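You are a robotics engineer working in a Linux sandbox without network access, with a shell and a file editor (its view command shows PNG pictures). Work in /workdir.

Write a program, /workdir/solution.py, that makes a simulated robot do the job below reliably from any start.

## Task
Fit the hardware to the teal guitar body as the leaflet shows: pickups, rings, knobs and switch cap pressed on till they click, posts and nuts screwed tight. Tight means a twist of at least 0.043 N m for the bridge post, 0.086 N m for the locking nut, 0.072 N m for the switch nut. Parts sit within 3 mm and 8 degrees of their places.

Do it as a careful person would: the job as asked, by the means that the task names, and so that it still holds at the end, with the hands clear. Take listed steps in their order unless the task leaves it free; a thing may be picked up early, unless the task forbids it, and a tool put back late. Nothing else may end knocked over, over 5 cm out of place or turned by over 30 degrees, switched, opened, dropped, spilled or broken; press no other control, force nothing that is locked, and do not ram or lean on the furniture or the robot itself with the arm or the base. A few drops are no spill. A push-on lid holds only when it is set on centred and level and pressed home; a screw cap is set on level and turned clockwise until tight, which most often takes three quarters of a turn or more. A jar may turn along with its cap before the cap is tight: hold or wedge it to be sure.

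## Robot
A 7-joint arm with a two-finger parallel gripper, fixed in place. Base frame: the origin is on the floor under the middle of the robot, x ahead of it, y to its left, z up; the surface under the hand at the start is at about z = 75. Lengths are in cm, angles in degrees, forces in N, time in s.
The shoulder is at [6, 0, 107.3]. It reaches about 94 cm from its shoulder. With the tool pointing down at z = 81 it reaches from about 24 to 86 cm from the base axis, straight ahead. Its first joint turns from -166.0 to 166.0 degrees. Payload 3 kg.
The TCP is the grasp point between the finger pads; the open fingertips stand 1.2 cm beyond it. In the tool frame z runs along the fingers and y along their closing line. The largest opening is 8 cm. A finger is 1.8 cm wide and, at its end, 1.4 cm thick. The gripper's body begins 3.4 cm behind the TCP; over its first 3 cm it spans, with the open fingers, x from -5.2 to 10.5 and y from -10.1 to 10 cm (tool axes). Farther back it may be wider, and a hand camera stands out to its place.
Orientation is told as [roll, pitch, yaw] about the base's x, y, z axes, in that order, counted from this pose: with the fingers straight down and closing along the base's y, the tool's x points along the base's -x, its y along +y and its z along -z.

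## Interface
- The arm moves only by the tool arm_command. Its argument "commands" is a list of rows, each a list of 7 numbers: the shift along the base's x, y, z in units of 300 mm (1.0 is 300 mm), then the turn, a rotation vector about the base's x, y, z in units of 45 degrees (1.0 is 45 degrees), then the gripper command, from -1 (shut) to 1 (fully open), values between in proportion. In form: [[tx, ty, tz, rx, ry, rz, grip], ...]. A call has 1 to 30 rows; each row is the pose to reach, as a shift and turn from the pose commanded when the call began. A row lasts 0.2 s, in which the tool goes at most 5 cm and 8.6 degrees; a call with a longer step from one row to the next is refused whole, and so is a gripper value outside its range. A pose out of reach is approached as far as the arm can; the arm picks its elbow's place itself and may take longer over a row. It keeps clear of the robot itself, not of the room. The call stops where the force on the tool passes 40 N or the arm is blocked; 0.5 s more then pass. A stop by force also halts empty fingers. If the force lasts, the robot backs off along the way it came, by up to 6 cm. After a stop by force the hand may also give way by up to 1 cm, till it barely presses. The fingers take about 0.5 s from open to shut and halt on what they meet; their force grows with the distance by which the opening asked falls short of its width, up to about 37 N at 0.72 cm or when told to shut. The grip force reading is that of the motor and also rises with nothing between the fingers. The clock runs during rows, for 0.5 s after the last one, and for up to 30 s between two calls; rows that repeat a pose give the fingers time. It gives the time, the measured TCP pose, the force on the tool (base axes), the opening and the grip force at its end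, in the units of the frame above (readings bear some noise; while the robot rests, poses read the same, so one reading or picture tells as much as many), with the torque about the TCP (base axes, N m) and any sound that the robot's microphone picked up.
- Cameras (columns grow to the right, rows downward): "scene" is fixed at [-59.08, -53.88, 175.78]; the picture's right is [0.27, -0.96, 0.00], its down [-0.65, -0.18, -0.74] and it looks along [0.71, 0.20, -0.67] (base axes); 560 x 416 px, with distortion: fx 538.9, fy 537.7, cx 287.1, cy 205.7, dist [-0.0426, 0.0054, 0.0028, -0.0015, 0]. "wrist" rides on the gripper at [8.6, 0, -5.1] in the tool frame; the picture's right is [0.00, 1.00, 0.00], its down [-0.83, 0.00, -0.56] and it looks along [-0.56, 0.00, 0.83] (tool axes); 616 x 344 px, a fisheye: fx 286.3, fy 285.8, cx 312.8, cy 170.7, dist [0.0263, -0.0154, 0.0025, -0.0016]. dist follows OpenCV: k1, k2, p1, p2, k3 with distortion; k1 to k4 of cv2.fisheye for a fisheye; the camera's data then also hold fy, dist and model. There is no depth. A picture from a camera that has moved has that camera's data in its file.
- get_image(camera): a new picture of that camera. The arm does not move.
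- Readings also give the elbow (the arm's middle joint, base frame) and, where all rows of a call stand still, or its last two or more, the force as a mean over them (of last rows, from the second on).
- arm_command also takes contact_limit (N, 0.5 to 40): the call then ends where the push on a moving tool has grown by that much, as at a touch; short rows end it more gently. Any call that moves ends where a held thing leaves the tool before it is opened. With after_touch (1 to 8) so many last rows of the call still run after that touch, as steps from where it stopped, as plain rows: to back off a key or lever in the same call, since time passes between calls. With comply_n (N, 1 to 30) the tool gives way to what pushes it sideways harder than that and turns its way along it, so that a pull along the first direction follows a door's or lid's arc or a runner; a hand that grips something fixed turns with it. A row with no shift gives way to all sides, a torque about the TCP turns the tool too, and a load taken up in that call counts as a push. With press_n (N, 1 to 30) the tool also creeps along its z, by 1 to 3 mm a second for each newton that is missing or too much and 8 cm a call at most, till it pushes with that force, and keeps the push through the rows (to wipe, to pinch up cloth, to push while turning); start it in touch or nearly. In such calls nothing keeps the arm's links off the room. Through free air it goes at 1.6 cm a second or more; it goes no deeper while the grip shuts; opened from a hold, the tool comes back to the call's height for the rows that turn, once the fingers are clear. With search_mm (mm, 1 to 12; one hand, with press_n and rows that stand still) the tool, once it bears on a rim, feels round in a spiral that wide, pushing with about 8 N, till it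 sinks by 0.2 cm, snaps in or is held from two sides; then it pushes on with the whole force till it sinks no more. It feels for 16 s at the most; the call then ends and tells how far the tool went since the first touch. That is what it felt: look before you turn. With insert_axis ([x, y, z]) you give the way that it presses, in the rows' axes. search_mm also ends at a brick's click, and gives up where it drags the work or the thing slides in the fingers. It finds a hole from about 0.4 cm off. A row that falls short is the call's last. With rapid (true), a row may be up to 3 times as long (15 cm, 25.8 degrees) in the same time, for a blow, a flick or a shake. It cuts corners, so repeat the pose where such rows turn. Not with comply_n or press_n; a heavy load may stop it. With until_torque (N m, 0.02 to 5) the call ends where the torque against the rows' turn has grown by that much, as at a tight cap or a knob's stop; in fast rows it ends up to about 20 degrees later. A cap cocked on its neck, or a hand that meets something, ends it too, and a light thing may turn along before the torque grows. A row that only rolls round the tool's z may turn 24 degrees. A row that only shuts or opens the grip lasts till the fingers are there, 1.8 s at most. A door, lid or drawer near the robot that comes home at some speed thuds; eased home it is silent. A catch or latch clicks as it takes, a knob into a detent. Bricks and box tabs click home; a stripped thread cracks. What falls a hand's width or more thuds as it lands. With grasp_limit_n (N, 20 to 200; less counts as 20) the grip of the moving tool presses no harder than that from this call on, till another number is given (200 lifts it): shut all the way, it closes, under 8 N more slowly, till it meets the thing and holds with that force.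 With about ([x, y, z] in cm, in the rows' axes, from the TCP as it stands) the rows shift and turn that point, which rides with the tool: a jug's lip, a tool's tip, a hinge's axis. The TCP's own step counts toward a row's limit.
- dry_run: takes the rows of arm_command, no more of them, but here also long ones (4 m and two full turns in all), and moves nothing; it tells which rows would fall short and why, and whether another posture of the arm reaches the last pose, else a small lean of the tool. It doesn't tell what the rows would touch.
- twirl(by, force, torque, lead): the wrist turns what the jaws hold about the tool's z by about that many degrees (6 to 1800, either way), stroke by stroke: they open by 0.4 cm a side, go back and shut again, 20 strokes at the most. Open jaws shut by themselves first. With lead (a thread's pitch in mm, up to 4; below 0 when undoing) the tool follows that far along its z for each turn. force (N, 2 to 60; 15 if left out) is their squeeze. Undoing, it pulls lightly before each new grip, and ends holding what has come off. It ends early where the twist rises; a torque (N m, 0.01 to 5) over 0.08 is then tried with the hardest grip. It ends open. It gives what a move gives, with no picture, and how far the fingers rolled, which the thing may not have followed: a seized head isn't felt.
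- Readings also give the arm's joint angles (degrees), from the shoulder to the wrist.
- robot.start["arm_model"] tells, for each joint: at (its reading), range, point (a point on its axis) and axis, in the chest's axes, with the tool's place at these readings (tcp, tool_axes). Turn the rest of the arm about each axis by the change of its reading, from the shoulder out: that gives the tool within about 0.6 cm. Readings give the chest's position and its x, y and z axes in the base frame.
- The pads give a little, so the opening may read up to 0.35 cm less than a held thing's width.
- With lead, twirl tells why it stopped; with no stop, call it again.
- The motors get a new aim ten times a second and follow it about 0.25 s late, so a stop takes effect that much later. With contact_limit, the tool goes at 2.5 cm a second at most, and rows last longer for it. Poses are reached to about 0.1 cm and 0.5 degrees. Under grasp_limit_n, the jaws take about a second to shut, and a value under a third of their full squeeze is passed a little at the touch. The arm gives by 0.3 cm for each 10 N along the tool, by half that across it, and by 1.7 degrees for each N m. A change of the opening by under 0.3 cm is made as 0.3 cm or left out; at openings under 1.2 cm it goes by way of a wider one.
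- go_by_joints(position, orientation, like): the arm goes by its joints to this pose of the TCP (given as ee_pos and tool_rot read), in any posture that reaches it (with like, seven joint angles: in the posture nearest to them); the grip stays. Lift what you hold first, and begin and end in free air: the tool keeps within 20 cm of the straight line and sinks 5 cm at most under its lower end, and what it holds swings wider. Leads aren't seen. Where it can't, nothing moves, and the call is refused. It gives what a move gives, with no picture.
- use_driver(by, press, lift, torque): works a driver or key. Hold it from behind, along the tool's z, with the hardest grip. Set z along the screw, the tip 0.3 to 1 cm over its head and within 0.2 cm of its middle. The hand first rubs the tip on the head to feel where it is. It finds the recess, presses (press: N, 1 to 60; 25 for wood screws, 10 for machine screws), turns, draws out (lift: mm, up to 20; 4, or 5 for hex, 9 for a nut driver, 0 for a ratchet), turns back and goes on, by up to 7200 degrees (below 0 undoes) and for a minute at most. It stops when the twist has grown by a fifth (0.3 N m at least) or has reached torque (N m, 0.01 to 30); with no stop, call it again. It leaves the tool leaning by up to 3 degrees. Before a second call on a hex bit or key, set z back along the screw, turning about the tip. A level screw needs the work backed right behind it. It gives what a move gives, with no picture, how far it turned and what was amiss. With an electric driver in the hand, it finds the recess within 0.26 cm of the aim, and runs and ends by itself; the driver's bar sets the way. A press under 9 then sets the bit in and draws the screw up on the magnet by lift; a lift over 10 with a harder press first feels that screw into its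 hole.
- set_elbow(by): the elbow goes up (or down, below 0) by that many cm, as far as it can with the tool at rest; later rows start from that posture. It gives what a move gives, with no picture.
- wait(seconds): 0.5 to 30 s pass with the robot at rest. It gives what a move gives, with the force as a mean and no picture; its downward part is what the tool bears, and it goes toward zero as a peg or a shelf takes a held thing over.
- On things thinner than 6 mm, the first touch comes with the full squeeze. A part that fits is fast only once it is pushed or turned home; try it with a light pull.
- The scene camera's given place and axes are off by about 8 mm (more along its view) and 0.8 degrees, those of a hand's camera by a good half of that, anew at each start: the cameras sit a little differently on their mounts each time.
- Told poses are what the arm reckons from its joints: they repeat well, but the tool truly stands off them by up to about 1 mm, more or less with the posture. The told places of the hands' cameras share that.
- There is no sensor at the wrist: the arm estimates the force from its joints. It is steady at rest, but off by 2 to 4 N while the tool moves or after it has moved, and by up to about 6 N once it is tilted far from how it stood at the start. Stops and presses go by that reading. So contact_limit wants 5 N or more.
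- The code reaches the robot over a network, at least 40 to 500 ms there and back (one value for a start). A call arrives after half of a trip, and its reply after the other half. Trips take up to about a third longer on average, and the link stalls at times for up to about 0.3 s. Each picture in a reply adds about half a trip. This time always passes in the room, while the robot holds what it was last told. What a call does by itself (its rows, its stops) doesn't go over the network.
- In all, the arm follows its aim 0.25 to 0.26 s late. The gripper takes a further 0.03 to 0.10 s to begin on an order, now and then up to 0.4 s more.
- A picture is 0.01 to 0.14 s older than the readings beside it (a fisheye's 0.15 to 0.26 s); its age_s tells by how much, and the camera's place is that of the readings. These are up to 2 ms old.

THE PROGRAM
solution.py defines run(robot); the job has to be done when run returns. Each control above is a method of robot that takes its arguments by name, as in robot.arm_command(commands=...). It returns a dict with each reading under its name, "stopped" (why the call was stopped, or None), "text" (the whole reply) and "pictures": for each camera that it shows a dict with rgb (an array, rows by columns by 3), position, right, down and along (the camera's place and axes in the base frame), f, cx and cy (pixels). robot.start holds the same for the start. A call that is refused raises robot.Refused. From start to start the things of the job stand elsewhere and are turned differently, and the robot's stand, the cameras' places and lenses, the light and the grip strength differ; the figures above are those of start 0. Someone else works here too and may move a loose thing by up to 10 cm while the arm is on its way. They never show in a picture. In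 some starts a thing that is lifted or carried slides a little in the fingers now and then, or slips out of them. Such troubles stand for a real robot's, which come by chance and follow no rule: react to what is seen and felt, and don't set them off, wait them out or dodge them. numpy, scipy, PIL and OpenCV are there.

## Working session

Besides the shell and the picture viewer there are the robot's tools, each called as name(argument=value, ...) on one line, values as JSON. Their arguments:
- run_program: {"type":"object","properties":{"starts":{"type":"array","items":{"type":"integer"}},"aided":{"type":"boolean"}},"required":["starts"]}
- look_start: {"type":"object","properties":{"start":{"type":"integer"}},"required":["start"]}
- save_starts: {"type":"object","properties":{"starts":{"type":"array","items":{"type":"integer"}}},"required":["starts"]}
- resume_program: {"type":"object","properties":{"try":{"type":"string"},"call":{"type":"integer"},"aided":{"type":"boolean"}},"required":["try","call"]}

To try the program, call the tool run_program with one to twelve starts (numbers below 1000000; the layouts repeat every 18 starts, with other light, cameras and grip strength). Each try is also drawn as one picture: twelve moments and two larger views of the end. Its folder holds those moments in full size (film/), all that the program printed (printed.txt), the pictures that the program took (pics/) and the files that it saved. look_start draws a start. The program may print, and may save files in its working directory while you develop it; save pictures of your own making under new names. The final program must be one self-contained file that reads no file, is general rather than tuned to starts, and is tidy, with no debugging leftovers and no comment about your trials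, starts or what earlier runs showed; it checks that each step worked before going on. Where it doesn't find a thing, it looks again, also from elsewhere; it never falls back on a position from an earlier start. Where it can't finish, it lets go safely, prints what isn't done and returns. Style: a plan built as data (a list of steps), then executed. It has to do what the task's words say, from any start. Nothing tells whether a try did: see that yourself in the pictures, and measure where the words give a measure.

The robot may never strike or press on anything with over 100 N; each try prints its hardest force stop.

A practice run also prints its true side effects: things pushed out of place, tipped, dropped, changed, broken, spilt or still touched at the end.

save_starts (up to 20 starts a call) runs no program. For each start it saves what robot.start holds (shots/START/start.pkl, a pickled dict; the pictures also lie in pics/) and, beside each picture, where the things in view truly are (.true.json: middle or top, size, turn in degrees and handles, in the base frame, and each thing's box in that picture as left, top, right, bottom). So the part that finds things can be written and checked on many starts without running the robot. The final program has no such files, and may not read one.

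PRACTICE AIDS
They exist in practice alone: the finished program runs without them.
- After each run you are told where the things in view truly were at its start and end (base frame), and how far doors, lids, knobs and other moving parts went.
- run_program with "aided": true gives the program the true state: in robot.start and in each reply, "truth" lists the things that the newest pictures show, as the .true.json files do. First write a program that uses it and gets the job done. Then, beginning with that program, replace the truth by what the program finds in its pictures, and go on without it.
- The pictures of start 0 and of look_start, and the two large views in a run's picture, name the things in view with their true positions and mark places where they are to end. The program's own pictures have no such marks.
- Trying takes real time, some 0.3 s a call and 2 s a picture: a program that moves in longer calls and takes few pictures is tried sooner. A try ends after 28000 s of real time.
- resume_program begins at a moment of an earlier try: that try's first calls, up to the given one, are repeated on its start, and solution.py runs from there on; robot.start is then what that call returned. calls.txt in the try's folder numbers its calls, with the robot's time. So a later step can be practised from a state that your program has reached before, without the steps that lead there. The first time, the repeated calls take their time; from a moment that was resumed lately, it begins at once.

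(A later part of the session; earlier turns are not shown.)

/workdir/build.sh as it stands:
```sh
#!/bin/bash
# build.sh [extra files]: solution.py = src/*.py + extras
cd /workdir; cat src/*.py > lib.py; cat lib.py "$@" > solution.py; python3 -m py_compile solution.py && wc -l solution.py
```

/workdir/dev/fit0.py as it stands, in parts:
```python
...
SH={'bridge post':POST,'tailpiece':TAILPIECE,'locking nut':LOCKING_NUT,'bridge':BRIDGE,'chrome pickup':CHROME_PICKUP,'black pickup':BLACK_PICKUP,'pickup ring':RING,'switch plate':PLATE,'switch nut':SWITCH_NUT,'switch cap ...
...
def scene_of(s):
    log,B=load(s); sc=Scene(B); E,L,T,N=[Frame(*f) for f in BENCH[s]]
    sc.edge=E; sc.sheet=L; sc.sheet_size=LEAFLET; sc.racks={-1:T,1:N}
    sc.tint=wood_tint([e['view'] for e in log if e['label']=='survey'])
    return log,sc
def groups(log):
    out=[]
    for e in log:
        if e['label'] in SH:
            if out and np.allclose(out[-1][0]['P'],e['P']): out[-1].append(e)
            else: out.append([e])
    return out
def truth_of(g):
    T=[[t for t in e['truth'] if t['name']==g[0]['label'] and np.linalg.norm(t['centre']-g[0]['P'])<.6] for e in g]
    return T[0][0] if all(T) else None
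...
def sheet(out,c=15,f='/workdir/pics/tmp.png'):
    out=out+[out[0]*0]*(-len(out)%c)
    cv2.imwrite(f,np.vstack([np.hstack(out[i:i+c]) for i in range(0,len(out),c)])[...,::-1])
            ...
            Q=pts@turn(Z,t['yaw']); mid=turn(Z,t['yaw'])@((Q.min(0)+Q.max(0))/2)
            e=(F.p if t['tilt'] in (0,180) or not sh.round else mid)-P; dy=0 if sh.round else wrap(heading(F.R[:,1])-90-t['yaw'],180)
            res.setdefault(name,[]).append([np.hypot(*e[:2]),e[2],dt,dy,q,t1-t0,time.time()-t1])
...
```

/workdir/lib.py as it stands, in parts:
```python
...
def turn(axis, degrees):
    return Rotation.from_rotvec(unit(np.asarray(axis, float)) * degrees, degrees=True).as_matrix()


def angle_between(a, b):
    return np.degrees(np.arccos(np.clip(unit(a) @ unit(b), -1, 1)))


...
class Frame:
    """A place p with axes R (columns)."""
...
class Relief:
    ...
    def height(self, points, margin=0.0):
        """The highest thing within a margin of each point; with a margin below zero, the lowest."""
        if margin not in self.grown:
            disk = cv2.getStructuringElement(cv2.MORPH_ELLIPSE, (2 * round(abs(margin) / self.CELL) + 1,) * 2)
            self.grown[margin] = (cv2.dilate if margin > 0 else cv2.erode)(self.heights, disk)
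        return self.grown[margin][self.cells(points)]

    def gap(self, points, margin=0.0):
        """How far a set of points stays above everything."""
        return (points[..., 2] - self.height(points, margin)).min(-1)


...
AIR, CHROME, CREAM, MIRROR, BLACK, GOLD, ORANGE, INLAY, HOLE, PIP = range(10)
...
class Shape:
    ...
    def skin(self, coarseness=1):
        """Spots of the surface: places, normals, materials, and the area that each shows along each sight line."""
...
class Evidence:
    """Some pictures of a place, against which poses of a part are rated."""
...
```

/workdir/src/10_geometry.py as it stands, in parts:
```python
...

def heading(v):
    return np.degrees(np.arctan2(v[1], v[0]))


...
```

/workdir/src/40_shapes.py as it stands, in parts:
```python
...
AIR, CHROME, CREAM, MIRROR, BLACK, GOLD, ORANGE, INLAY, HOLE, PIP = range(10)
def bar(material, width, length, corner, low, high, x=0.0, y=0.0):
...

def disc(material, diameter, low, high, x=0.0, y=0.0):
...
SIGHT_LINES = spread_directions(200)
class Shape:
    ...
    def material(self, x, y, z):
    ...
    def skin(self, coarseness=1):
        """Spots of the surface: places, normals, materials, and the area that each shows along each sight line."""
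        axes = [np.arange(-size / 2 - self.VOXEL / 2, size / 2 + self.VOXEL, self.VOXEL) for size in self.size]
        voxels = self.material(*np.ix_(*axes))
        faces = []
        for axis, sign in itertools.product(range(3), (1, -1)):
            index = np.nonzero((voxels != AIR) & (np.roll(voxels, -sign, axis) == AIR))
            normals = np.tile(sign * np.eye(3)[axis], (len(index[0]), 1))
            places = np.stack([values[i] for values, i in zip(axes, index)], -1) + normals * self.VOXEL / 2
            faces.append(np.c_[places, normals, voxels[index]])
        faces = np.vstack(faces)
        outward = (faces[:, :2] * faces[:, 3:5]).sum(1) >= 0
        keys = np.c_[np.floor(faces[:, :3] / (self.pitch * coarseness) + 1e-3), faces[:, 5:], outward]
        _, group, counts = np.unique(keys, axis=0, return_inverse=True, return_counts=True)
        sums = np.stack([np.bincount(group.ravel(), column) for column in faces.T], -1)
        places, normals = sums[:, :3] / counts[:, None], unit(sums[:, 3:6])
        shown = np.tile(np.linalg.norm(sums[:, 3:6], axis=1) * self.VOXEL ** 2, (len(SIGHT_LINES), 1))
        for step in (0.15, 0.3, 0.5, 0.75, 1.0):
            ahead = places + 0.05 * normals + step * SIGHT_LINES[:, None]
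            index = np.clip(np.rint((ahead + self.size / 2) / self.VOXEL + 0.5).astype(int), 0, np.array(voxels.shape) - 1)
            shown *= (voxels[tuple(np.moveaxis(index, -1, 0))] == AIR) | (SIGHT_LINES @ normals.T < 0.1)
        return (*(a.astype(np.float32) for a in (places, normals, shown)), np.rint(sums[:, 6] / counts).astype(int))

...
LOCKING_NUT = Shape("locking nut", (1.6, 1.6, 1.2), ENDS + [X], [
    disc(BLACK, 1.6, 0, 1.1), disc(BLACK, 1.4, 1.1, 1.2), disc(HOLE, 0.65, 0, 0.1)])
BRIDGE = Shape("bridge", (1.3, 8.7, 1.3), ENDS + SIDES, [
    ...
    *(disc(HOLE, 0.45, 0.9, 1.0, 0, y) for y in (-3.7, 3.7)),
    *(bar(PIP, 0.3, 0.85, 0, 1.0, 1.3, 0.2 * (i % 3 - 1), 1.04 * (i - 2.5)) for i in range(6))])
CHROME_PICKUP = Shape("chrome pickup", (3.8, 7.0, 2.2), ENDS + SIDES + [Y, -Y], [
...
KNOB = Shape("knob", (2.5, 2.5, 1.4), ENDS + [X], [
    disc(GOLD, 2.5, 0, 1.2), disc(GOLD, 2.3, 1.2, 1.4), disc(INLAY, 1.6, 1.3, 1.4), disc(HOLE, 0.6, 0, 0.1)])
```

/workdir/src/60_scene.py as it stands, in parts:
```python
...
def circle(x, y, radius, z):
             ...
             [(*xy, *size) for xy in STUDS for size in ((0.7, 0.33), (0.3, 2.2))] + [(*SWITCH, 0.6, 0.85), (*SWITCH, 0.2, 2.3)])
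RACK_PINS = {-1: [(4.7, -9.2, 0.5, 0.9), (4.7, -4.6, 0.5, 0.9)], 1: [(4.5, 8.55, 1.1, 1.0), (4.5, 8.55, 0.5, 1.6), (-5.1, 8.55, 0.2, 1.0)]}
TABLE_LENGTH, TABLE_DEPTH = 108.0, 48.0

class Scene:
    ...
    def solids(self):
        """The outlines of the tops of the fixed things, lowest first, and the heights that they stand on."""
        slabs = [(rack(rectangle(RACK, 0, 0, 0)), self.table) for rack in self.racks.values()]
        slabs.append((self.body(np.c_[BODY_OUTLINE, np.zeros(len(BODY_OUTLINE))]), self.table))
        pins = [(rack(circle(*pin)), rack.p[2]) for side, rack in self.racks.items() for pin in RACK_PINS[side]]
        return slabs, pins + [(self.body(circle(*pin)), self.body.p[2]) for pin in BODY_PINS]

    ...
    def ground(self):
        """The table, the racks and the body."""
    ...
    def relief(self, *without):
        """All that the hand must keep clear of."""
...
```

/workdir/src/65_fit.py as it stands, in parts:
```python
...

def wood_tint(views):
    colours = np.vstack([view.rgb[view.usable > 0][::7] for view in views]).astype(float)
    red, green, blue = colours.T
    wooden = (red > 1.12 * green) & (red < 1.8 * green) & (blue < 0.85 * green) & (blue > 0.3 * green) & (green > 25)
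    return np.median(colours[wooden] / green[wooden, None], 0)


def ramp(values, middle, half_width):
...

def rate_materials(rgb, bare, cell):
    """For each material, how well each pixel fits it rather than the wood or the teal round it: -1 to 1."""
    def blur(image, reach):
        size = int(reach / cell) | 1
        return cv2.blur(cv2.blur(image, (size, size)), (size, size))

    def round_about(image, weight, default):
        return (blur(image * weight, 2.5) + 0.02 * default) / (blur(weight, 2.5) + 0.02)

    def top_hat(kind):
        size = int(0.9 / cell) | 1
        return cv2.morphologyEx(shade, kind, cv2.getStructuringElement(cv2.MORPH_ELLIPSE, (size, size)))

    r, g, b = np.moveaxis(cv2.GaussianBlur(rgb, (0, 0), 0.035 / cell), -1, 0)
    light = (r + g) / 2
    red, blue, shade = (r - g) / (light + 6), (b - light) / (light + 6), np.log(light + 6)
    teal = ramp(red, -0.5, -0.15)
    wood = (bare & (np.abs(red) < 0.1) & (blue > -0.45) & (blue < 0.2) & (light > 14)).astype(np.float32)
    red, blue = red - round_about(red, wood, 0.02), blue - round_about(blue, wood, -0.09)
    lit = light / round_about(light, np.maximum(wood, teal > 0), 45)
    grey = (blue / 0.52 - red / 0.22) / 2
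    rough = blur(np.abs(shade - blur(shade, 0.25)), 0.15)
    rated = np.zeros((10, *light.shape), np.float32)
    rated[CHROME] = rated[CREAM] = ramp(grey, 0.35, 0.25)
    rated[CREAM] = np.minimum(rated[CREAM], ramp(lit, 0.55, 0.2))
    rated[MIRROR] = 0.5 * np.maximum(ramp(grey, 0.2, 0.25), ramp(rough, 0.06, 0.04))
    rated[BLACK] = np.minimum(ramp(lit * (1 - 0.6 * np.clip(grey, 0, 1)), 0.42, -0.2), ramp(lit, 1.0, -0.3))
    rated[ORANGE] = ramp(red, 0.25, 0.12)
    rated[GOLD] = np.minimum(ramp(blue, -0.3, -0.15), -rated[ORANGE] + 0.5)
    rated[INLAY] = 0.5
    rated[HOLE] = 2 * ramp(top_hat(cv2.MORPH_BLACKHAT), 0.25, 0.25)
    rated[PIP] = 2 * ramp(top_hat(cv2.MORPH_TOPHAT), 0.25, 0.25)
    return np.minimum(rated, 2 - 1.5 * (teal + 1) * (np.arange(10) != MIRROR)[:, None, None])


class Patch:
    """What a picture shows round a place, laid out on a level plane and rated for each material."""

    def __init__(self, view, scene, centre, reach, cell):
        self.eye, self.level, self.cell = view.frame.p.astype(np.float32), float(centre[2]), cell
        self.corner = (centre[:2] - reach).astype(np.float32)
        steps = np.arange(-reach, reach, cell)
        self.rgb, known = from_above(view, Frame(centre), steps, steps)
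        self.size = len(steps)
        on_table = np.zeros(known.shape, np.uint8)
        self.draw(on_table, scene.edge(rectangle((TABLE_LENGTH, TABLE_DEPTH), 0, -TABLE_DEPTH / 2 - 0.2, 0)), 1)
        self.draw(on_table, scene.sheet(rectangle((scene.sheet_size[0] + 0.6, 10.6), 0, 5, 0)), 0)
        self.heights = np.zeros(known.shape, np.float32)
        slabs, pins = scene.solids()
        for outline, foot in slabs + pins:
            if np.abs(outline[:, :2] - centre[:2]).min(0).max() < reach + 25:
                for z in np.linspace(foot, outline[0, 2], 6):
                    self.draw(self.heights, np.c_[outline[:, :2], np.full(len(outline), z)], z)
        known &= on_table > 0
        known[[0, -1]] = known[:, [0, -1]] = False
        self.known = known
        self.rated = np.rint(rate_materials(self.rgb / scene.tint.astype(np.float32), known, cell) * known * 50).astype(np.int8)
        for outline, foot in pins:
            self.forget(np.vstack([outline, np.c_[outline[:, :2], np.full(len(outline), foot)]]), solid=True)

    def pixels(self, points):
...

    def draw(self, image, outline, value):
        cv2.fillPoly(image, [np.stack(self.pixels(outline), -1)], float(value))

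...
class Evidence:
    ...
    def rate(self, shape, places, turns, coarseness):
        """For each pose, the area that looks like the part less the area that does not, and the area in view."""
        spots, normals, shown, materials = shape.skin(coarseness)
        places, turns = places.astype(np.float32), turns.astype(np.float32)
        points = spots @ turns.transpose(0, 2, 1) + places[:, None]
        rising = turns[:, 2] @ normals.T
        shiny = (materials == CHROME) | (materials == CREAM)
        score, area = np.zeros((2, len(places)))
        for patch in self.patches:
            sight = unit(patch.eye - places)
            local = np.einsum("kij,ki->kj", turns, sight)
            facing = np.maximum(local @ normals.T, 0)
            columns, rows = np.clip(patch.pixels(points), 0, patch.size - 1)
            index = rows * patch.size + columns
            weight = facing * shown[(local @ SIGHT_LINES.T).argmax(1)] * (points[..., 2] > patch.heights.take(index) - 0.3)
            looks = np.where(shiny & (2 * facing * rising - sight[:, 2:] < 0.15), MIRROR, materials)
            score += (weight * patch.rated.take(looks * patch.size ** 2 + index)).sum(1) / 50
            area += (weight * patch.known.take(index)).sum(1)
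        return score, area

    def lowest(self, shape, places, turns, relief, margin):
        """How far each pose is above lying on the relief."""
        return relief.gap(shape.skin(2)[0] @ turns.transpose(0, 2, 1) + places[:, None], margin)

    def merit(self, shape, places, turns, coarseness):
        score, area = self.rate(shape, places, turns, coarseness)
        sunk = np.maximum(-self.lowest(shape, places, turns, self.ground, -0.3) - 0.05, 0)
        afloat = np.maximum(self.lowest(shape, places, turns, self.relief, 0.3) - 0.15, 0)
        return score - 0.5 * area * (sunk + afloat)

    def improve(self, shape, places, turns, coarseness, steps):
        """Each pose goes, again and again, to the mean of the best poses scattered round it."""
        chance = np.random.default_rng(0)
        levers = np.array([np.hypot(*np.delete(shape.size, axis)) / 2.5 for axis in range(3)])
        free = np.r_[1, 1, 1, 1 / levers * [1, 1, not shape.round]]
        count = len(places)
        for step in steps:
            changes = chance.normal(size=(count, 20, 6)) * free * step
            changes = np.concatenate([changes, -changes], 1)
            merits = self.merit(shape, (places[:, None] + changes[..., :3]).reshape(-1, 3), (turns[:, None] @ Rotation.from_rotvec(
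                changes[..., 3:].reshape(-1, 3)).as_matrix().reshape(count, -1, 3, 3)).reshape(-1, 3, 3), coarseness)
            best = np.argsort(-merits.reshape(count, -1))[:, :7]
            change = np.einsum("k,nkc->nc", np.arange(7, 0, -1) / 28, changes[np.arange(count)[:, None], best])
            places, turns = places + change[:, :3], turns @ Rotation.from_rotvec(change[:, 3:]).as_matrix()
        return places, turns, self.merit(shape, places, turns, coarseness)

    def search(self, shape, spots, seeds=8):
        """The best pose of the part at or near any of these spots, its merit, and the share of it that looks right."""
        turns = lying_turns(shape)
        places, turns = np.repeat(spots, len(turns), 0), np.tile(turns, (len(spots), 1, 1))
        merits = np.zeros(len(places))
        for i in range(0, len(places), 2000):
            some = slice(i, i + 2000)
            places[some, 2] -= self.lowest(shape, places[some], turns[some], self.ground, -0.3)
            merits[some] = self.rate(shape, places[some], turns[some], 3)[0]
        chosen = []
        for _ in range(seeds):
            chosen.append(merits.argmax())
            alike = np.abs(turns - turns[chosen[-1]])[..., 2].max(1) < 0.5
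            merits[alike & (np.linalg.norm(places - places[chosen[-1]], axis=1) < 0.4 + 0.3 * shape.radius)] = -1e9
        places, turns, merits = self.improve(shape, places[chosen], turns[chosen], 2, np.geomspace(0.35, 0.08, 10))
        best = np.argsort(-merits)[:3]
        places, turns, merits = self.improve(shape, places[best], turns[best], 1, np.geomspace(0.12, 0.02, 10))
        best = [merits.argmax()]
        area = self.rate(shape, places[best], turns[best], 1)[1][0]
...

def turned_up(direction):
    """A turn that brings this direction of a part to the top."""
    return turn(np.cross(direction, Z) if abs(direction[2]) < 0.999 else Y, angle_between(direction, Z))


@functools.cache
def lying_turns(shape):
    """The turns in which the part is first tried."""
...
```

```bash
cd /workdir/dev && export OMP_NUM_THREADS=1 OPENBLAS_NUM_THREADS=1 && time python fit0.py "range(18)"
```

```text
1 bridge post 0 err [-0.04  0.12 -0.52] 172 0 q 0.83
1 bridge post 38 err [-0.04 -0.11  0.03] -10 0 q 0.72
2 tailpiece 0 err [-0.01  0.1   0.04] 174 -0.2 q 0.81
3 bridge 90 err [-0.21  0.    0.12] 8 -74.5 q 0.62
3 locking nut 0 err [-0.11 -0.02 -0.06] 13 0 q 0.8
4 bridge post 0 err [-0.1   0.19 -0.08] 11 0 q 0.78
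4 switch cap 90 err [-0.03  0.03  0.08] -13 0 q 0.84
5 bridge post 0 err [ 0.17  0.17 -0.5 ] 171 0 q 0.83
5 locking nut 0 err [ 0.01 -0.11  0.27] 27 0 q 0.97
6 bridge post 0 err [ 0.12  0.1  -0.5 ] 174 0 q 0.72
6 bridge post 0 err [ 0.05  0.19 -0.47] 171 0 q 0.8
7 bridge post 125 err [ 0.31 -0.02  0.17] 6 0 q 0.52
7 switch cap 90 err [ 0.14 -0.01 -0.  ] -20 0 q 0.77
8 locking nut 90 err [ 0.12 -0.15 -0.02] -79 0 q 0.82
8 switch cap 90 err [-0.23  0.19  0.03] -13 0 q 0.85
8 black pickup 0 err [-0.21  0.17  0.16] 2 0.3 q 0.99
11 bridge post 0 err [-0.08 -0.01 -0.63] 163 0 q 0.67
11 bridge 90 err [-0.1  -0.23  0.08] 79 -18.8 q 0.6
12 locking nut 0 err [ 0.23 -0.16  0.17] 17 0 q 0.97
13 locking nut 0 err [0.03 0.05 0.04] 10 0 q 0.93
14 bridge 22 err [ 0.11 -0.1   0.13] 0 3.5 q 0.61
14 bridge post 37 err [ 0.11 -0.23  0.04] -11 0 q 0.76
15 switch cap 90 err [-0.1   0.09  0.02] -15 0 q 0.75
16 bridge post 0 err [ 0.11 -0.21 -0.54] 178 0 q 0.74
16 control knob 45 err [ 0.02 -0.21 -0.26] -3 0 q 0.64
16 black pickup 0 err [0.28 0.08 0.08] 1 -0.2 q 0.98
16 switch nut 0 err [0.24 0.01 0.19] 4 0 q 0.55
17 switch cap 90 err [-0.02  0.01 -0.01] -11 0 q 0.75
tailpiece      18 xy 0.12/0.23 z 0.04+-0.07 tilt 3.0 yaw 0.3 q 0.81 min 0.77 t 0.1 0.2
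control knob   41 xy 0.13/0.27 z 0.01+-0.08 tilt 1.7 yaw 0.0 q 0.64 min 0.26 t 0.0 0.2
locking nut    35 xy 0.16/0.28 z -0.01+-0.07 tilt 1.4 yaw 0.0 q 0.80 min 0.66 t 0.0 0.1
bridge         18 xy 0.14/0.25 z 0.09+-0.05 tilt 2.2 yaw 0.3 q 0.69 min 0.60 t 0.1 0.3
bridge post    36 xy 0.15/0.31 z -0.00+-0.22 tilt 4.6 yaw 0.0 q 0.76 min 0.41 t 0.0 0.1
chrome pickup  18 xy 0.13/0.21 z 0.07+-0.05 tilt 0.9 yaw 0.3 q 0.74 min 0.62 t 0.1 0.5
pickup ring    36 xy 0.09/0.27 z 0.03+-0.06 tilt 0.5 yaw 0.3 q 0.79 min 0.74 t 0.1 0.2
switch cap     18 xy 0.12/0.30 z 0.01+-0.06 tilt 7.0 yaw 0.0 q 0.83 min 0.75 t 0.0 0.1
black pickup   18 xy 0.13/0.29 z 0.03+-0.08 tilt 1.2 yaw 0.4 q 0.96 min 0.80 t 0.1 0.6
switch plate   18 xy 0.09/0.28 z 0.02+-0.05 tilt 1.4 yaw 0.0 q 0.95 min 0.91 t 0.0 0.2
switch nut     17 xy 0.14/0.24 z 0.06+-0.08 tilt 4.2 yaw 0.0 q 0.54 min 0.45 t 0.0 0.2
real	1m31.633s
user	1m29.677s
sys	0m1.435s
```

View /workdir/pics/tmp.png

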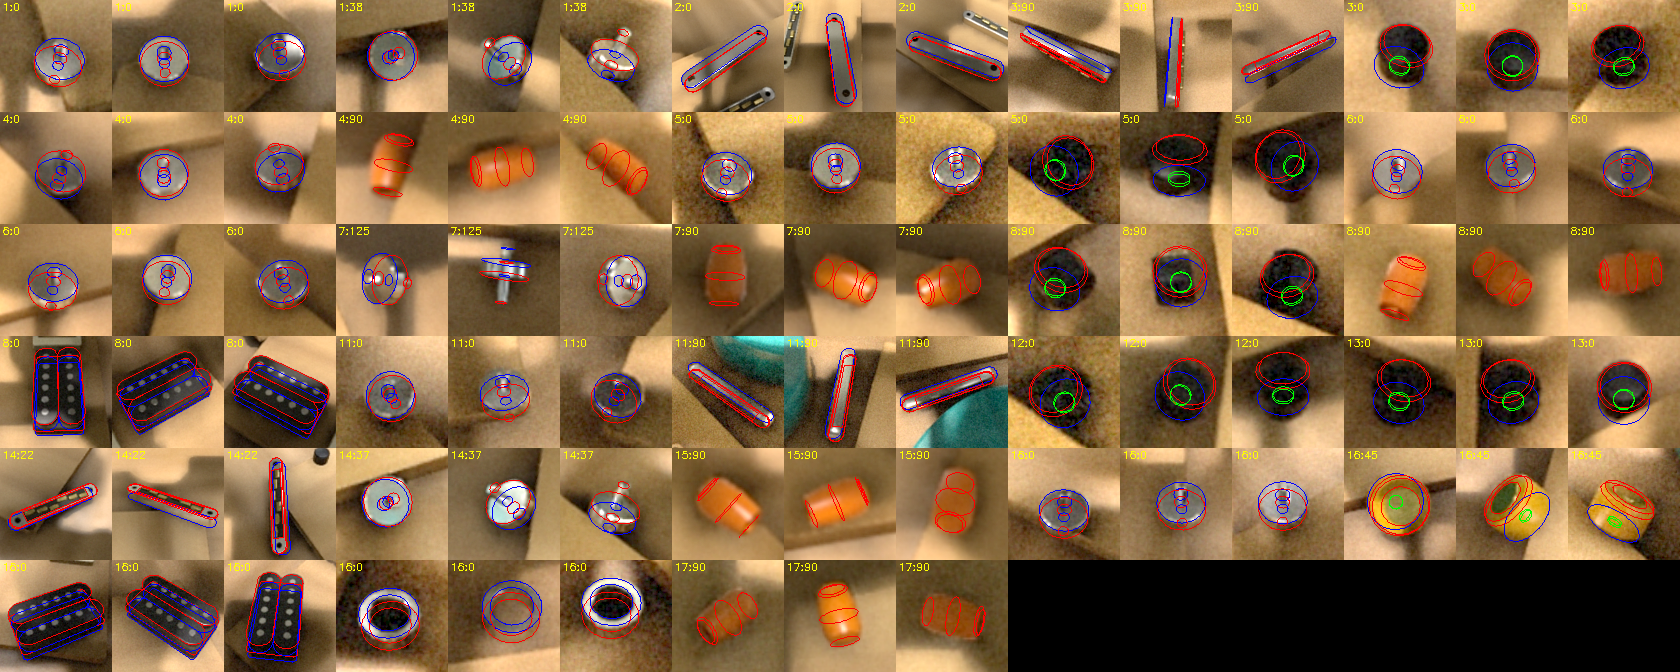

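```bash
cd /workdir/dev && export OMP_NUM_THREADS=1 && cat > fit1.py <<'E'
from fit0 import *
name=sys.argv[1]; mats=eval(sys.argv[2]); out=[]; sel=eval(sys.argv[3])
for s in range(18):
    log,sc=scene_of(s)
    for g in groups(log):
        t=truth_of(g)
        if g[0]['label']!=name or t is None or not sel(s,t['tilt']): continue
        sh=SH[name]; ev=Evidence([e['view'] for e in g],sc,np.array(t['centre']),sh.radius+3,.05)
        for p in ev.patches:
            k=int(2.7/.05); c=(slice(k,-k),)*2; im=p.rgb[c]; im=(255*np.clip(im/np.percentile(im,99),0,1)**.5).astype('u1')
            ims=[im]+[cv2.applyColorMap((p.rated[m][c].astype(int)*2.5+128).clip(0,255).astype('u1'),cv2.COLORMAP_TURBO)[...,::-1] for m in mats]
            im=np.vstack([cv2.resize(i,(92,92)) for i in ims]); cv2.putText(im,'%d:%d'%(s,t['tilt']),(2,10),0,.35,(255,255,0),1); out.append(im)
sheet(out,18)
E
python fit1.py "locking nut" "[BLACK,HOLE]" "lambda s,t: t>0 or s in (3,5,12)"
```

```text
(no output)
```

View /workdir/pics/tmp.png

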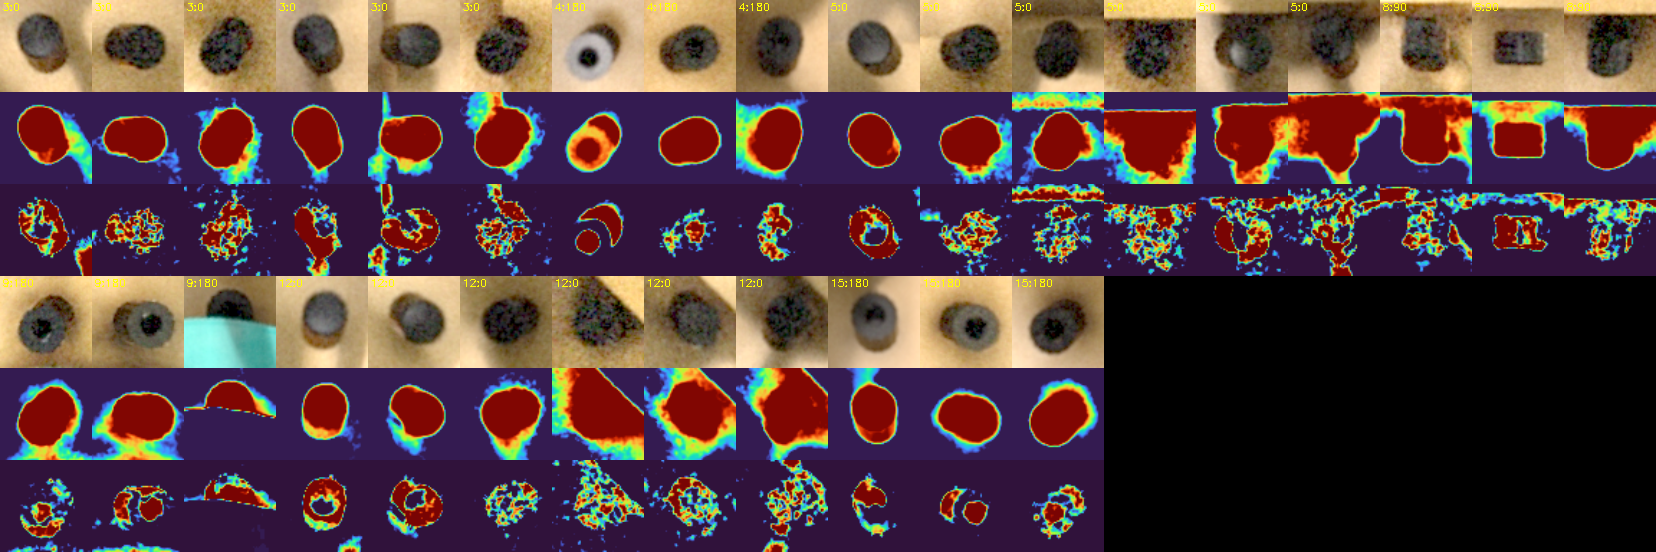

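```bash
cd /workdir && python - <<'E'
s=open('src/65_fit.py').read()
a=s.index("def rate_materials"); b=s.index("class Patch")
s=s[:a]+'''def rate_materials(rgb, bare, cell):
    """For each material, how well each pixel fits it rather than the wood or the teal round it: about -1 to 1."""
    def blur(image, reach):
        size = int(reach / cell) | 1
        return cv2.blur(cv2.blur(image, (size, size)), (size, size))

    def round_about(image, weight, default):
        return (blur(image * weight, 2.5) + 0.02 * default) / (blur(weight, 2.5) + 0.02)

    r, g, b = np.moveaxis(cv2.GaussianBlur(rgb, (0, 0), 0.04 / cell), -1, 0)
    light = (r + g) / 2
    red, blue, shade = (r - g) / (light + 6), (b - light) / (light + 6), np.log(light + 6)
    teal = ramp(red, -0.5, -0.15)
    wood = (bare & (np.abs(red) < 0.1) & (blue > -0.45) & (blue < 0.2) & (light > 14)).astype(np.float32)
    red, blue = red - round_about(red, wood, 0.02), blue - round_about(blue, wood, -0.09)
    around = round_about(light, np.maximum(wood, teal > 0), 45)
    lit, brown = light / around, (light - b / 1.5) / (0.4 * around)
    grey = (blue / 0.52 - red / 0.22) / 2
    rough = blur(np.abs(shade - blur(shade, 0.25)), 0.15)
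    spot = shade - cv2.medianBlur(np.uint8(shade * 40), int(1.3 / cell) | 1) / np.float32(40)
    rated = np.zeros((10, *light.shape), np.float32)
    rated[CHROME] = ramp(grey, 0.35, 0.25)
    rated[CREAM] = np.minimum(rated[CHROME], ramp(lit, 0.55, 0.2))
    rated[MIRROR] = 0.5 * np.maximum(ramp(grey, 0.2, 0.25), ramp(rough, 0.06, 0.04))
    rated[BLACK] = np.minimum(ramp(np.maximum(brown, 0) + 0.3 * lit, 0.38, -0.33), ramp(lit, 0.9, -0.4))
    rated[ORANGE] = ramp(red, 0.25, 0.12)
    rated[GOLD] = np.minimum(ramp(blue, -0.3, -0.15), 0.5 - rated[ORANGE])
    rated[INLAY] = 0.5
    rated[HOLE] = 0.5 + 2 * ramp(spot, -0.08, -0.25)
    rated[PIP] = 0.5 + 2 * ramp(spot, 0.08, 0.25)
    return np.minimum(rated, 2.5 - 1.75 * (teal + 1) * (np.arange(10) != MIRROR)[:, None, None])


'''+s[b:]
a=s.index("    def lowest("); b=s.index("def turned_up")
s=s[:a]+'''    def merit(self, shape, places, turns, coarseness):
        """The rating of each pose, less a charge for reaching into the ground or for a half that nothing bears."""
        score, area = self.rate(shape, places, turns, coarseness)
        spots = shape.skin(2)[0] @ turns.transpose(0, 2, 1)
        points = spots + places[:, None]
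        sunk = np.maximum(-self.ground.gap(points, -0.2) - 0.08, 0)
        gaps = points[..., 2] - self.relief.height(points, 0.2)
        afloat = np.max([np.where(spots @ way > -0.05, gaps, 9).min(1) for way in COMPASS], 0)
        upright = turns[:, 2, 2] > 0.7
        return score + area * (0.02 * upright - sunk - 0.5 * np.maximum(afloat - 0.1, 0))

    def improve(self, shape, places, turns, coarseness, steps, tilting):
        """Each pose goes, again and again, to the mean of the best poses scattered round it."""
        chance = np.random.default_rng(0)
        levers = np.array([np.hypot(*np.delete(shape.size, axis)) / 2.5 for axis in range(3)])
        count = len(places)

        def changed(turns, changes):
            small = changes / levers if tilting else changes[..., :1] * turns[..., 2, :] / levers[2]
            return turns @ Rotation.from_rotvec(small.reshape(-1, 3)).as_matrix().reshape(*small.shape, 3)

        for step in steps:
            changes = chance.normal(size=(count, 20 if tilting else 12, 6)) * step
            changes = np.concatenate([changes, -changes], 1)
            merits = self.merit(shape, (places[:, None] + changes[..., :3]).reshape(-1, 3),
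                                changed(turns[:, None], changes[..., 3:]).reshape(-1, 3, 3), coarseness)
            best = np.argsort(-merits.reshape(count, -1))[:, :7]
            change = np.einsum("k,nkc->nc", np.arange(7, 0, -1) / 28, changes[np.arange(count)[:, None], best])
            places, turns = places + change[:, :3], changed(turns, change[:, 3:])
        merits = self.merit(shape, places, turns, coarseness)
        order = np.argsort(-merits)
        return places[order], turns[order], merits[order]

    def seeds(self, shape, spots, count):
        """The likeliest poses of the part lying level at these spots, none of them alike."""
        turns = lying_turns(shape)
        places, turns = np.repeat(spots, len(turns), 0), np.tile(turns, (len(spots), 1, 1))
        scores = np.zeros(len(places))
        for i in range(0, len(places), 1000):
            some = slice(i, i + 1000)
            points = shape.skin(3)[0] @ turns[some].transpose(0, 2, 1)
            places[some, 2] = self.ground.height(places[some], 0.2) - points[..., 2].min(1)
            scores[some] = self.rate(shape, places[some], turns[some], 3)[0]
        chosen = []
        for _ in range(count):
            chosen.append(scores.argmax())
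            alike = np.abs(turns - turns[chosen[-1]])[..., 2].max(1) < 0.5
            scores[alike & (np.linalg.norm(places - places[chosen[-1]], axis=1) < 0.4 + 0.3 * shape.radius)] = -1e9
        return places[chosen], turns[chosen]

    def search(self, shape, spots, count=8):
        """The best pose of the part at or near any of these spots, its merit, and the share of it that looks right.

        A pose that leans on something has to fit clearly better than one of the part's own rests.
        """
        seeds, found = self.seeds(shape, spots, count), []
        for tilting in (False, True):
            places, turns, _ = self.improve(shape, *seeds, 2, np.geomspace(0.35, 0.08, 10), tilting)
            places, turns, merits = self.improve(shape, places[:3], turns[:3], 1, np.geomspace(0.12, 0.02, 10), tilting)
            area = max(self.rate(shape, places[:1], turns[:1], 1)[1][0], 1e-6)
            lean = min(angle_between(turns[0, 2] if not shape.round else [np.hypot(*turns[0, 2, :2]), 0, turns[0, 2, 2]], rest)
                       for rest in shape.rests)
            found.append((merits[0] - area * tilting * (0.03 if lean > 7 else 0.2), Frame(places[0], turns[0]), merits[0], merits[0] / area))
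        return max(found, key=lambda entry: entry[0])[1:]


'''+s[b:]
s=s.replace("def wood_tint","COMPASS = np.array([turn(Z, angle) @ X for angle in range(0, 360, 45)])\n\n\ndef wood_tint")
open('src/65_fit.py','w').write(s)
s=open('src/60_scene.py').read()
s=s.replace("""        pins = [(rack(circle(*pin))""","""        slabs += [(self.racks[1](circle(*PEDESTAL)), self.racks[1].p[2])] if 1 in self.racks else []
        pins = [(rack(circle(*pin))""").replace("(4.5, 8.55, 1.1, 1.0), ","").replace("TABLE_LENGTH, TABLE_DEPTH =","PEDESTAL = (4.5, 8.55, 1.1, 1.0)\nTABLE_LENGTH, TABLE_DEPTH =")
open('src/60_scene.py','w').write(s)
E
./build.sh; cd dev;  export OMP_NUM_THREADS=1; time python fit0.py "range(18)"
```

```text
1003 solution.py
0 locking nut 0 err [ 0.05 -0.04  0.11] 90 0 q 0.51
0 locking nut 0 err [ 0.18 -0.11  0.11] 90 0 q 0.48
0 black pickup 17 err [ 0.21  0.   -0.08] -1 5.0 q 0.62
1 locking nut 0 err [0.03 0.11 0.19] 143 0 q 0.42
1 locking nut 0 err [-0.08  0.08  0.11] 90 0 q 0.48
2 locking nut 0 err [0.04 0.19 0.21] 145 0 q 0.56
2 locking nut 0 err [0.01 0.07 0.14] 90 0 q 0.39
3 bridge 90 err [-0.24 -0.04  0.1 ] 0 -74.2 q 0.63
3 locking nut 0 err [-0.1   0.    0.12] 90 0 q 0.42
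3 locking nut 0 err [-0.13 -0.04  0.12] 90 0 q 0.52
4 locking nut 0 err [0.01 0.28 0.06] 90 0 q 0.47
5 control knob 38 err [ 0.05 -0.05 -0.49] -38 0 q 0.5
5 locking nut 0 err [0.11 0.14 0.14] 90 0 q 0.47
6 locking nut 0 err [0.01 0.2  0.19] 90 0 q 0.39
7 bridge post 125 err [0.28 0.09 0.23] -88 0 q 0.43
7 locking nut 0 err [0.16 0.   0.09] 90 0 q 0.54
7 black pickup 23 err [ 0.19  0.25 -0.5 ] -23 -0.2 q 0.64
10 bridge 15 err [0.22 0.28 0.02] 105 -3.7 q 0.4
11 bridge post 0 err [ 0.1  -0.08 -0.03] 15 0 q 0.7
11 locking nut 0 err [ 0.19 -0.07  0.14] 90 0 q 0.6
11 bridge 90 err [ 0.15 -0.16  0.03] 0 -19.0 q 0.61
12 locking nut 0 err [ 0.14 -0.07  0.12] 90 0 q 0.36
12 bridge post 125 err [ 0.15 -0.18  0.22] -88 0 q 0.48
14 bridge 22 err [ 0.1  -0.11  0.13] 2 3.4 q 0.53
14 bridge post 37 err [ 0.12 -0.23  0.01] -11 0 q 0.78
15 locking nut 0 err [-0.02  0.16  0.15] 90 0 q 0.42
15 bridge post 125 err [-0.    0.07  0.23] -88 0 q 0.41
16 locking nut 0 err [ 0.18 -0.1   0.04] 90 0 q 0.49
16 control knob 45 err [ 0.02 -0.21 -0.27] -2 0 q 0.67
17 locking nut 0 err [-0.05  0.04  0.01] 90 0 q 0.55
tailpiece      18 xy 0.13/0.22 z 0.02+-0.07 tilt 0.0 yaw 0.5 q 0.85 min 0.79 t 0.1 0.3
control knob   41 xy 0.12/0.27 z -0.00+-0.11 tilt 0.0 yaw 0.0 q 0.65 min 0.28 t 0.0 0.3
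locking nut    35 xy 0.16/0.28 z 0.03+-0.10 tilt 0.0 yaw 0.0 q 0.51 min 0.36 t 0.0 0.2
bridge         18 xy 0.14/0.36 z 0.05+-0.05 tilt 0.0 yaw 0.2 q 0.58 min 0.40 t 0.1 0.4
bridge post    36 xy 0.14/0.30 z 0.01+-0.08 tilt 0.0 yaw 0.0 q 0.77 min 0.39 t 0.0 0.2
chrome pickup  18 xy 0.12/0.22 z 0.04+-0.06 tilt 0.0 yaw 0.4 q 0.80 min 0.68 t 0.1 0.7
pickup ring    36 xy 0.10/0.27 z 0.03+-0.06 tilt 0.0 yaw 0.3 q 0.81 min 0.75 t 0.1 0.4
switch cap     18 xy 0.10/0.30 z -0.02+-0.06 tilt 0.0 yaw 0.0 q 0.83 min 0.75 t 0.0 0.2
black pickup   18 xy 0.13/0.31 z -0.01+-0.13 tilt 0.0 yaw 0.5 q 0.73 min 0.62 t 0.1 0.8
switch plate   18 xy 0.11/0.27 z -0.00+-0.04 tilt 0.0 yaw 0.0 q 0.98 min 0.96 t 0.0 0.3
switch nut     17 xy 0.13/0.22 z 0.05+-0.06 tilt 0.0 yaw 0.0 q 0.54 min 0.44 t 0.0 0.3
real	2m2.438s
user	2m1.358s
sys	0m0.706s
```

View /workdir/pics/tmp.png

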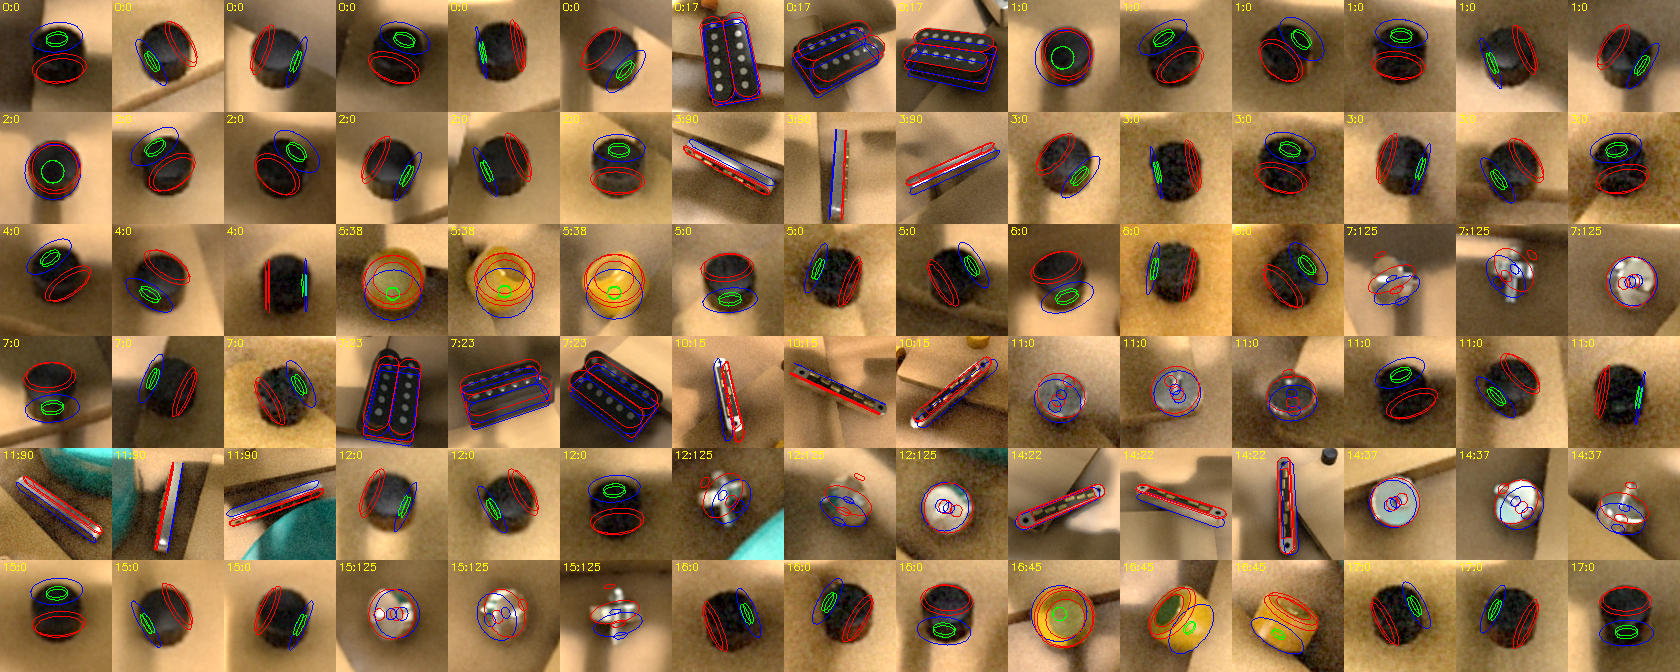

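```bash
cd /workdir && python - <<'E'
s=open('src/40_shapes.py').read()
a=s.index("    @functools.cache\n    def skin"); b=s.index("        outward = (faces")
s=s[:a]+'''    def voxels(self):
        """The part as small cubes, and their outer faces: place, normal and material of each."""
        axes = [np.arange(-size / 2 - self.VOXEL / 2, size / 2 + self.VOXEL, self.VOXEL) for size in self.size]
        voxels = self.material(*np.ix_(*axes))
        faces = []
        for axis, sign in itertools.product(range(3), (1, -1)):
            index = np.nonzero((voxels != AIR) & (np.roll(voxels, -sign, axis) == AIR))
            normals = np.tile(sign * np.eye(3)[axis], (len(index[0]), 1))
            places = np.stack([values[i] for values, i in zip(axes, index)], -1) + normals * self.VOXEL / 2
            faces.append(np.c_[places, normals, voxels[index]])
        return voxels, np.vstack(faces)

    @functools.cached_property
    def outline(self):
        """For each sight line: spots on the part's outline, and the stretch of the outline that each stands for."""
        places, count = self.voxels()[1][:, :3], int(30 + 12 * self.radius)
        outlines = []
        for sight in SIGHT_LINES:
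            plane = turned_up(sight)[:2]
            columns, rows = np.rint((places @ plane.T + self.radius) / self.VOXEL + 3).astype(int).T
            seen = np.zeros((int(2 * self.radius / self.VOXEL) + 7,) * 2, np.int32)
            seen[rows, columns] = np.arange(len(places)) + 1
            filled = cv2.morphologyEx(np.uint8(seen > 0), cv2.MORPH_CLOSE, np.ones((3, 3), np.uint8))
            loops = [loop[:, 0] for loop in cv2.findContours(filled, cv2.RETR_LIST, cv2.CHAIN_APPROX_NONE)[0]]
            steps = np.vstack([np.roll(loop, -3, 0) - np.roll(loop, 3, 0) for loop in loops]) / 6 * self.VOXEL
            index = seen[tuple(np.vstack(loops).T[::-1])]
            chosen = np.flatnonzero(index)[np.linspace(0, np.count_nonzero(index), count, endpoint=False).astype(int)]
            outlines.append(np.vstack([places[index[chosen] - 1], steps[chosen] @ plane * len(index) / count]))
        return np.array(outlines, np.float32)

    @functools.cache
    def skin(self, coarseness=1):
        """Spots of the surface: places, normals, the area that each shows along each sight line, and materials."""
        voxels, faces = self.voxels()
'''+s[b:]
s=s.replace("*(bar(PIP, 0.3, 0.85, 0, 1.0, 1.3","*(bar(INLAY, 0.3, 0.85, 0, 1.0, 1.3")
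s=s.replace("disc(HOLE, 0.65, 0, 0.1)","disc(HOLE, 0.5, 0, 0.1)").replace("disc(HOLE, 0.6, 0, 0.1)","disc(HOLE, 0.5, 0, 0.1)")
open('src/40_shapes.py','w').write(s)

s=open('src/65_fit.py').read()
a=s.index("def turned_up"); b=s.index("@functools.cache\ndef lying_turns")
tu=s[a:b]; s=s[:a]+s[b:]
g=open('src/10_geometry.py').read().replace("def heading(v)",tu+"def heading(v)"); open('src/10_geometry.py','w').write(g)
a=s.index("    spot = shade - cv2"); b=s.index("class Patch")
s=s[:a]+'''    smooth = blur(shade, 0.15)
    ring = np.array([np.roll(smooth, np.rint(way[:2] * 0.5 / cell).astype(int), (0, 1)) for way in COMPASS])
    rated = np.zeros((EDGE + 6, *light.shape), np.float32)
    rated[CHROME] = ramp(grey, 0.35, 0.25)
    rated[CREAM] = np.minimum(rated[CHROME], ramp(lit, 0.55, 0.2))
    rated[BLACK] = np.minimum(ramp(np.maximum(brown, 0) + 0.3 * lit, 0.5, -0.35), ramp(lit, 1.0, -0.4))
    rated[ORANGE] = ramp(red, 0.25, 0.12)
    rated[GOLD] = np.minimum(ramp(blue, -0.3, -0.15), 0.5 - rated[ORANGE])
    rated[INLAY] = 0.5
    rated[HOLE] = 0.5 + 2 * ramp(ring.min(0) - smooth, 0, 0.25)
    rated[PIP] = 0.5 + 2 * ramp(smooth - ring.max(0), 0, 0.25)
    rated = np.minimum(rated, 2.5 - 1.75 * (teal + 1))
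    rated[MIRROR] = 0.5 * np.maximum(ramp(grey, 0.2, 0.25), ramp(rough, 0.06, 0.04))
    looks = cv2.GaussianBlur(np.dstack([shade, 2 * red, blue]), (0, 0), 0.045 / cell)
    down, right = np.gradient(looks, cell, axis=(0, 1))
    across = np.array([np.linalg.norm(down * np.cos(a) - right * np.sin(a), axis=-1) for a in np.arange(6) * np.pi / 6])
    rated[EDGE:] = 2 * (np.tanh(across / 2.5) - np.tanh(np.roll(across, 3, 0) / 2.5))
    return rated


'''+s[b:]
s=s.replace("""            area += (weight * patch.known.take(index)).sum(1)
        return score, area
""","""            area += (weight * patch.known.take(index)).sum(1)
            if coarseness < 3:
                score += self.rate_outline(patch, shape.outline[line] @ turns.transpose(0, 2, 1), places, sight)
        return score, area

    @staticmethod
    def rate_outline(patch, outline, places, sight):
        spots, stretches = np.split(outline, 2, 1)
        points = spots + places[:, None]
        along = stretches[..., :2] - stretches[..., 2:] * (sight[:, :2] / sight[:, 2:])[:, None]
        way = np.rint(np.arctan2(along[..., 1], along[..., 0]) * 6 / np.pi).astype(np.int32) % 6
        index = patch.index(points)
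        weight = np.hypot(along[..., 0], along[..., 1]) * sight[:, 2:] * (points[..., 2] > patch.heights.take(index) - 0.3)
        return EDGE_WIDTH * (weight * patch.rated.take((EDGE + way) * patch.size ** 2 + index)).sum(1) / 50
""")
s=s.replace("""            columns, rows = np.clip(patch.pixels(points), 0, patch.size - 1)
            index = rows * patch.size + columns
            weight = facing * shown[(local @ SIGHT_LINES.T).argmax(1)] *""","""            index, line = patch.index(points), (local @ SIGHT_LINES.T).argmax(1)
            weight = facing * shown[line] *""")
s=s.replace("""    def draw(self""","""    def index(self, points):
        columns, rows = np.clip(self.pixels(points), 0, self.size - 1)
        return rows * self.size + columns

    def draw(self""")
s=s.replace("COMPASS = np","EDGE, EDGE_WIDTH = 10, 0.25\nCOMPASS = np")
s=s.replace("""        known &= on_table > 0
""","""        known = cv2.erode(np.uint8(known) & on_table, np.ones((5, 5), np.uint8)) > 0
""")
open('src/65_fit.py','w').write(s)
s=open('dev/fit0.py').read()
s=s.replace("dy=0 if sh.round else","dy=0 if sh.round or t['tilt']==90 else")
open('dev/fit0.py','w').write(s)
E
./build.sh; cd dev;  export OMP_NUM_THREADS=1; (python fit0.py "range(18)" "locking nut,bridge post,control knob,switch nut,switch cap" > /tmp/a.txt; cp ../pics/tmp.png ../pics/tmp2.png) &  cd /workdir/dev; export OMP_NUM_THREADS=1; sleep 20; python fit0.py "range(18)" "bridge,tailpiece,black pickup,chrome pickup,pickup ring"; wait; cat /tmp/a.txt
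```

```text
1047 solution.py
4 bridge 0 err [-0.03  0.23  0.07] 11 0.3 q 0.85
9 bridge 0 err [0.13 0.07 0.13] 11 0.1 q 0.95
14 bridge 22 err [ 0.09 -0.12  0.12] 2 3.5 q 0.85
15 bridge 0 err [0.06 0.15 0.11] 13 0.3 q 0.96
tailpiece      18 xy 0.12/0.24 z 0.04+-0.06 tilt 0.0 yaw 0.3 q 1.05 min 0.95 t 0.1 0.4
bridge         18 xy 0.14/0.23 z 0.07+-0.05 tilt 0.0 yaw 0.3 q 0.85 min 0.74 t 0.1 0.6
chrome pickup  18 xy 0.12/0.21 z 0.06+-0.05 tilt 0.0 yaw 0.3 q 0.91 min 0.79 t 0.1 0.8
pickup ring    36 xy 0.10/0.27 z 0.04+-0.06 tilt 0.0 yaw 0.4 q 1.42 min 1.26 t 0.1 0.5
black pickup   18 xy 0.13/0.28 z 0.05+-0.07 tilt 0.0 yaw 0.4 q 1.06 min 0.97 t 0.1 0.9
5 control knob 38 err [ 0.02 -0.05 -0.47] -38 0 q 0.66
7 bridge post 125 err [ 0.3  -0.    0.17] 0 0 q 0.87
9 locking nut 180 err [0.1  0.05 0.05] -180 0 q 1.16
11 bridge post 0 err [ 0.14  0.04 -0.02] 37 0 q 1.01
11 switch nut 45 err [ 0.01 -0.11 -0.05] -10 0 q 1.2
16 control knob 45 err [ 0.02 -0.22 -0.26] -2 0 q 0.98
control knob   41 xy 0.12/0.25 z 0.03+-0.11 tilt 0.0 yaw 0.0 q 0.98 min 0.64 t 0.1 0.4
locking nut    35 xy 0.12/0.22 z -0.03+-0.05 tilt 0.0 yaw 0.0 q 1.13 min 0.96 t 0.1 0.3
bridge post    36 xy 0.15/0.30 z 0.06+-0.06 tilt 0.0 yaw 0.0 q 1.17 min 0.86 t 0.1 0.3
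switch cap     18 xy 0.10/0.28 z 0.00+-0.07 tilt 0.0 yaw 0.0 q 1.46 min 1.36 t 0.0 0.3
switch nut     17 xy 0.12/0.22 z 0.04+-0.07 tilt 0.0 yaw 0.0 q 1.34 min 1.08 t 0.0 0.3
```

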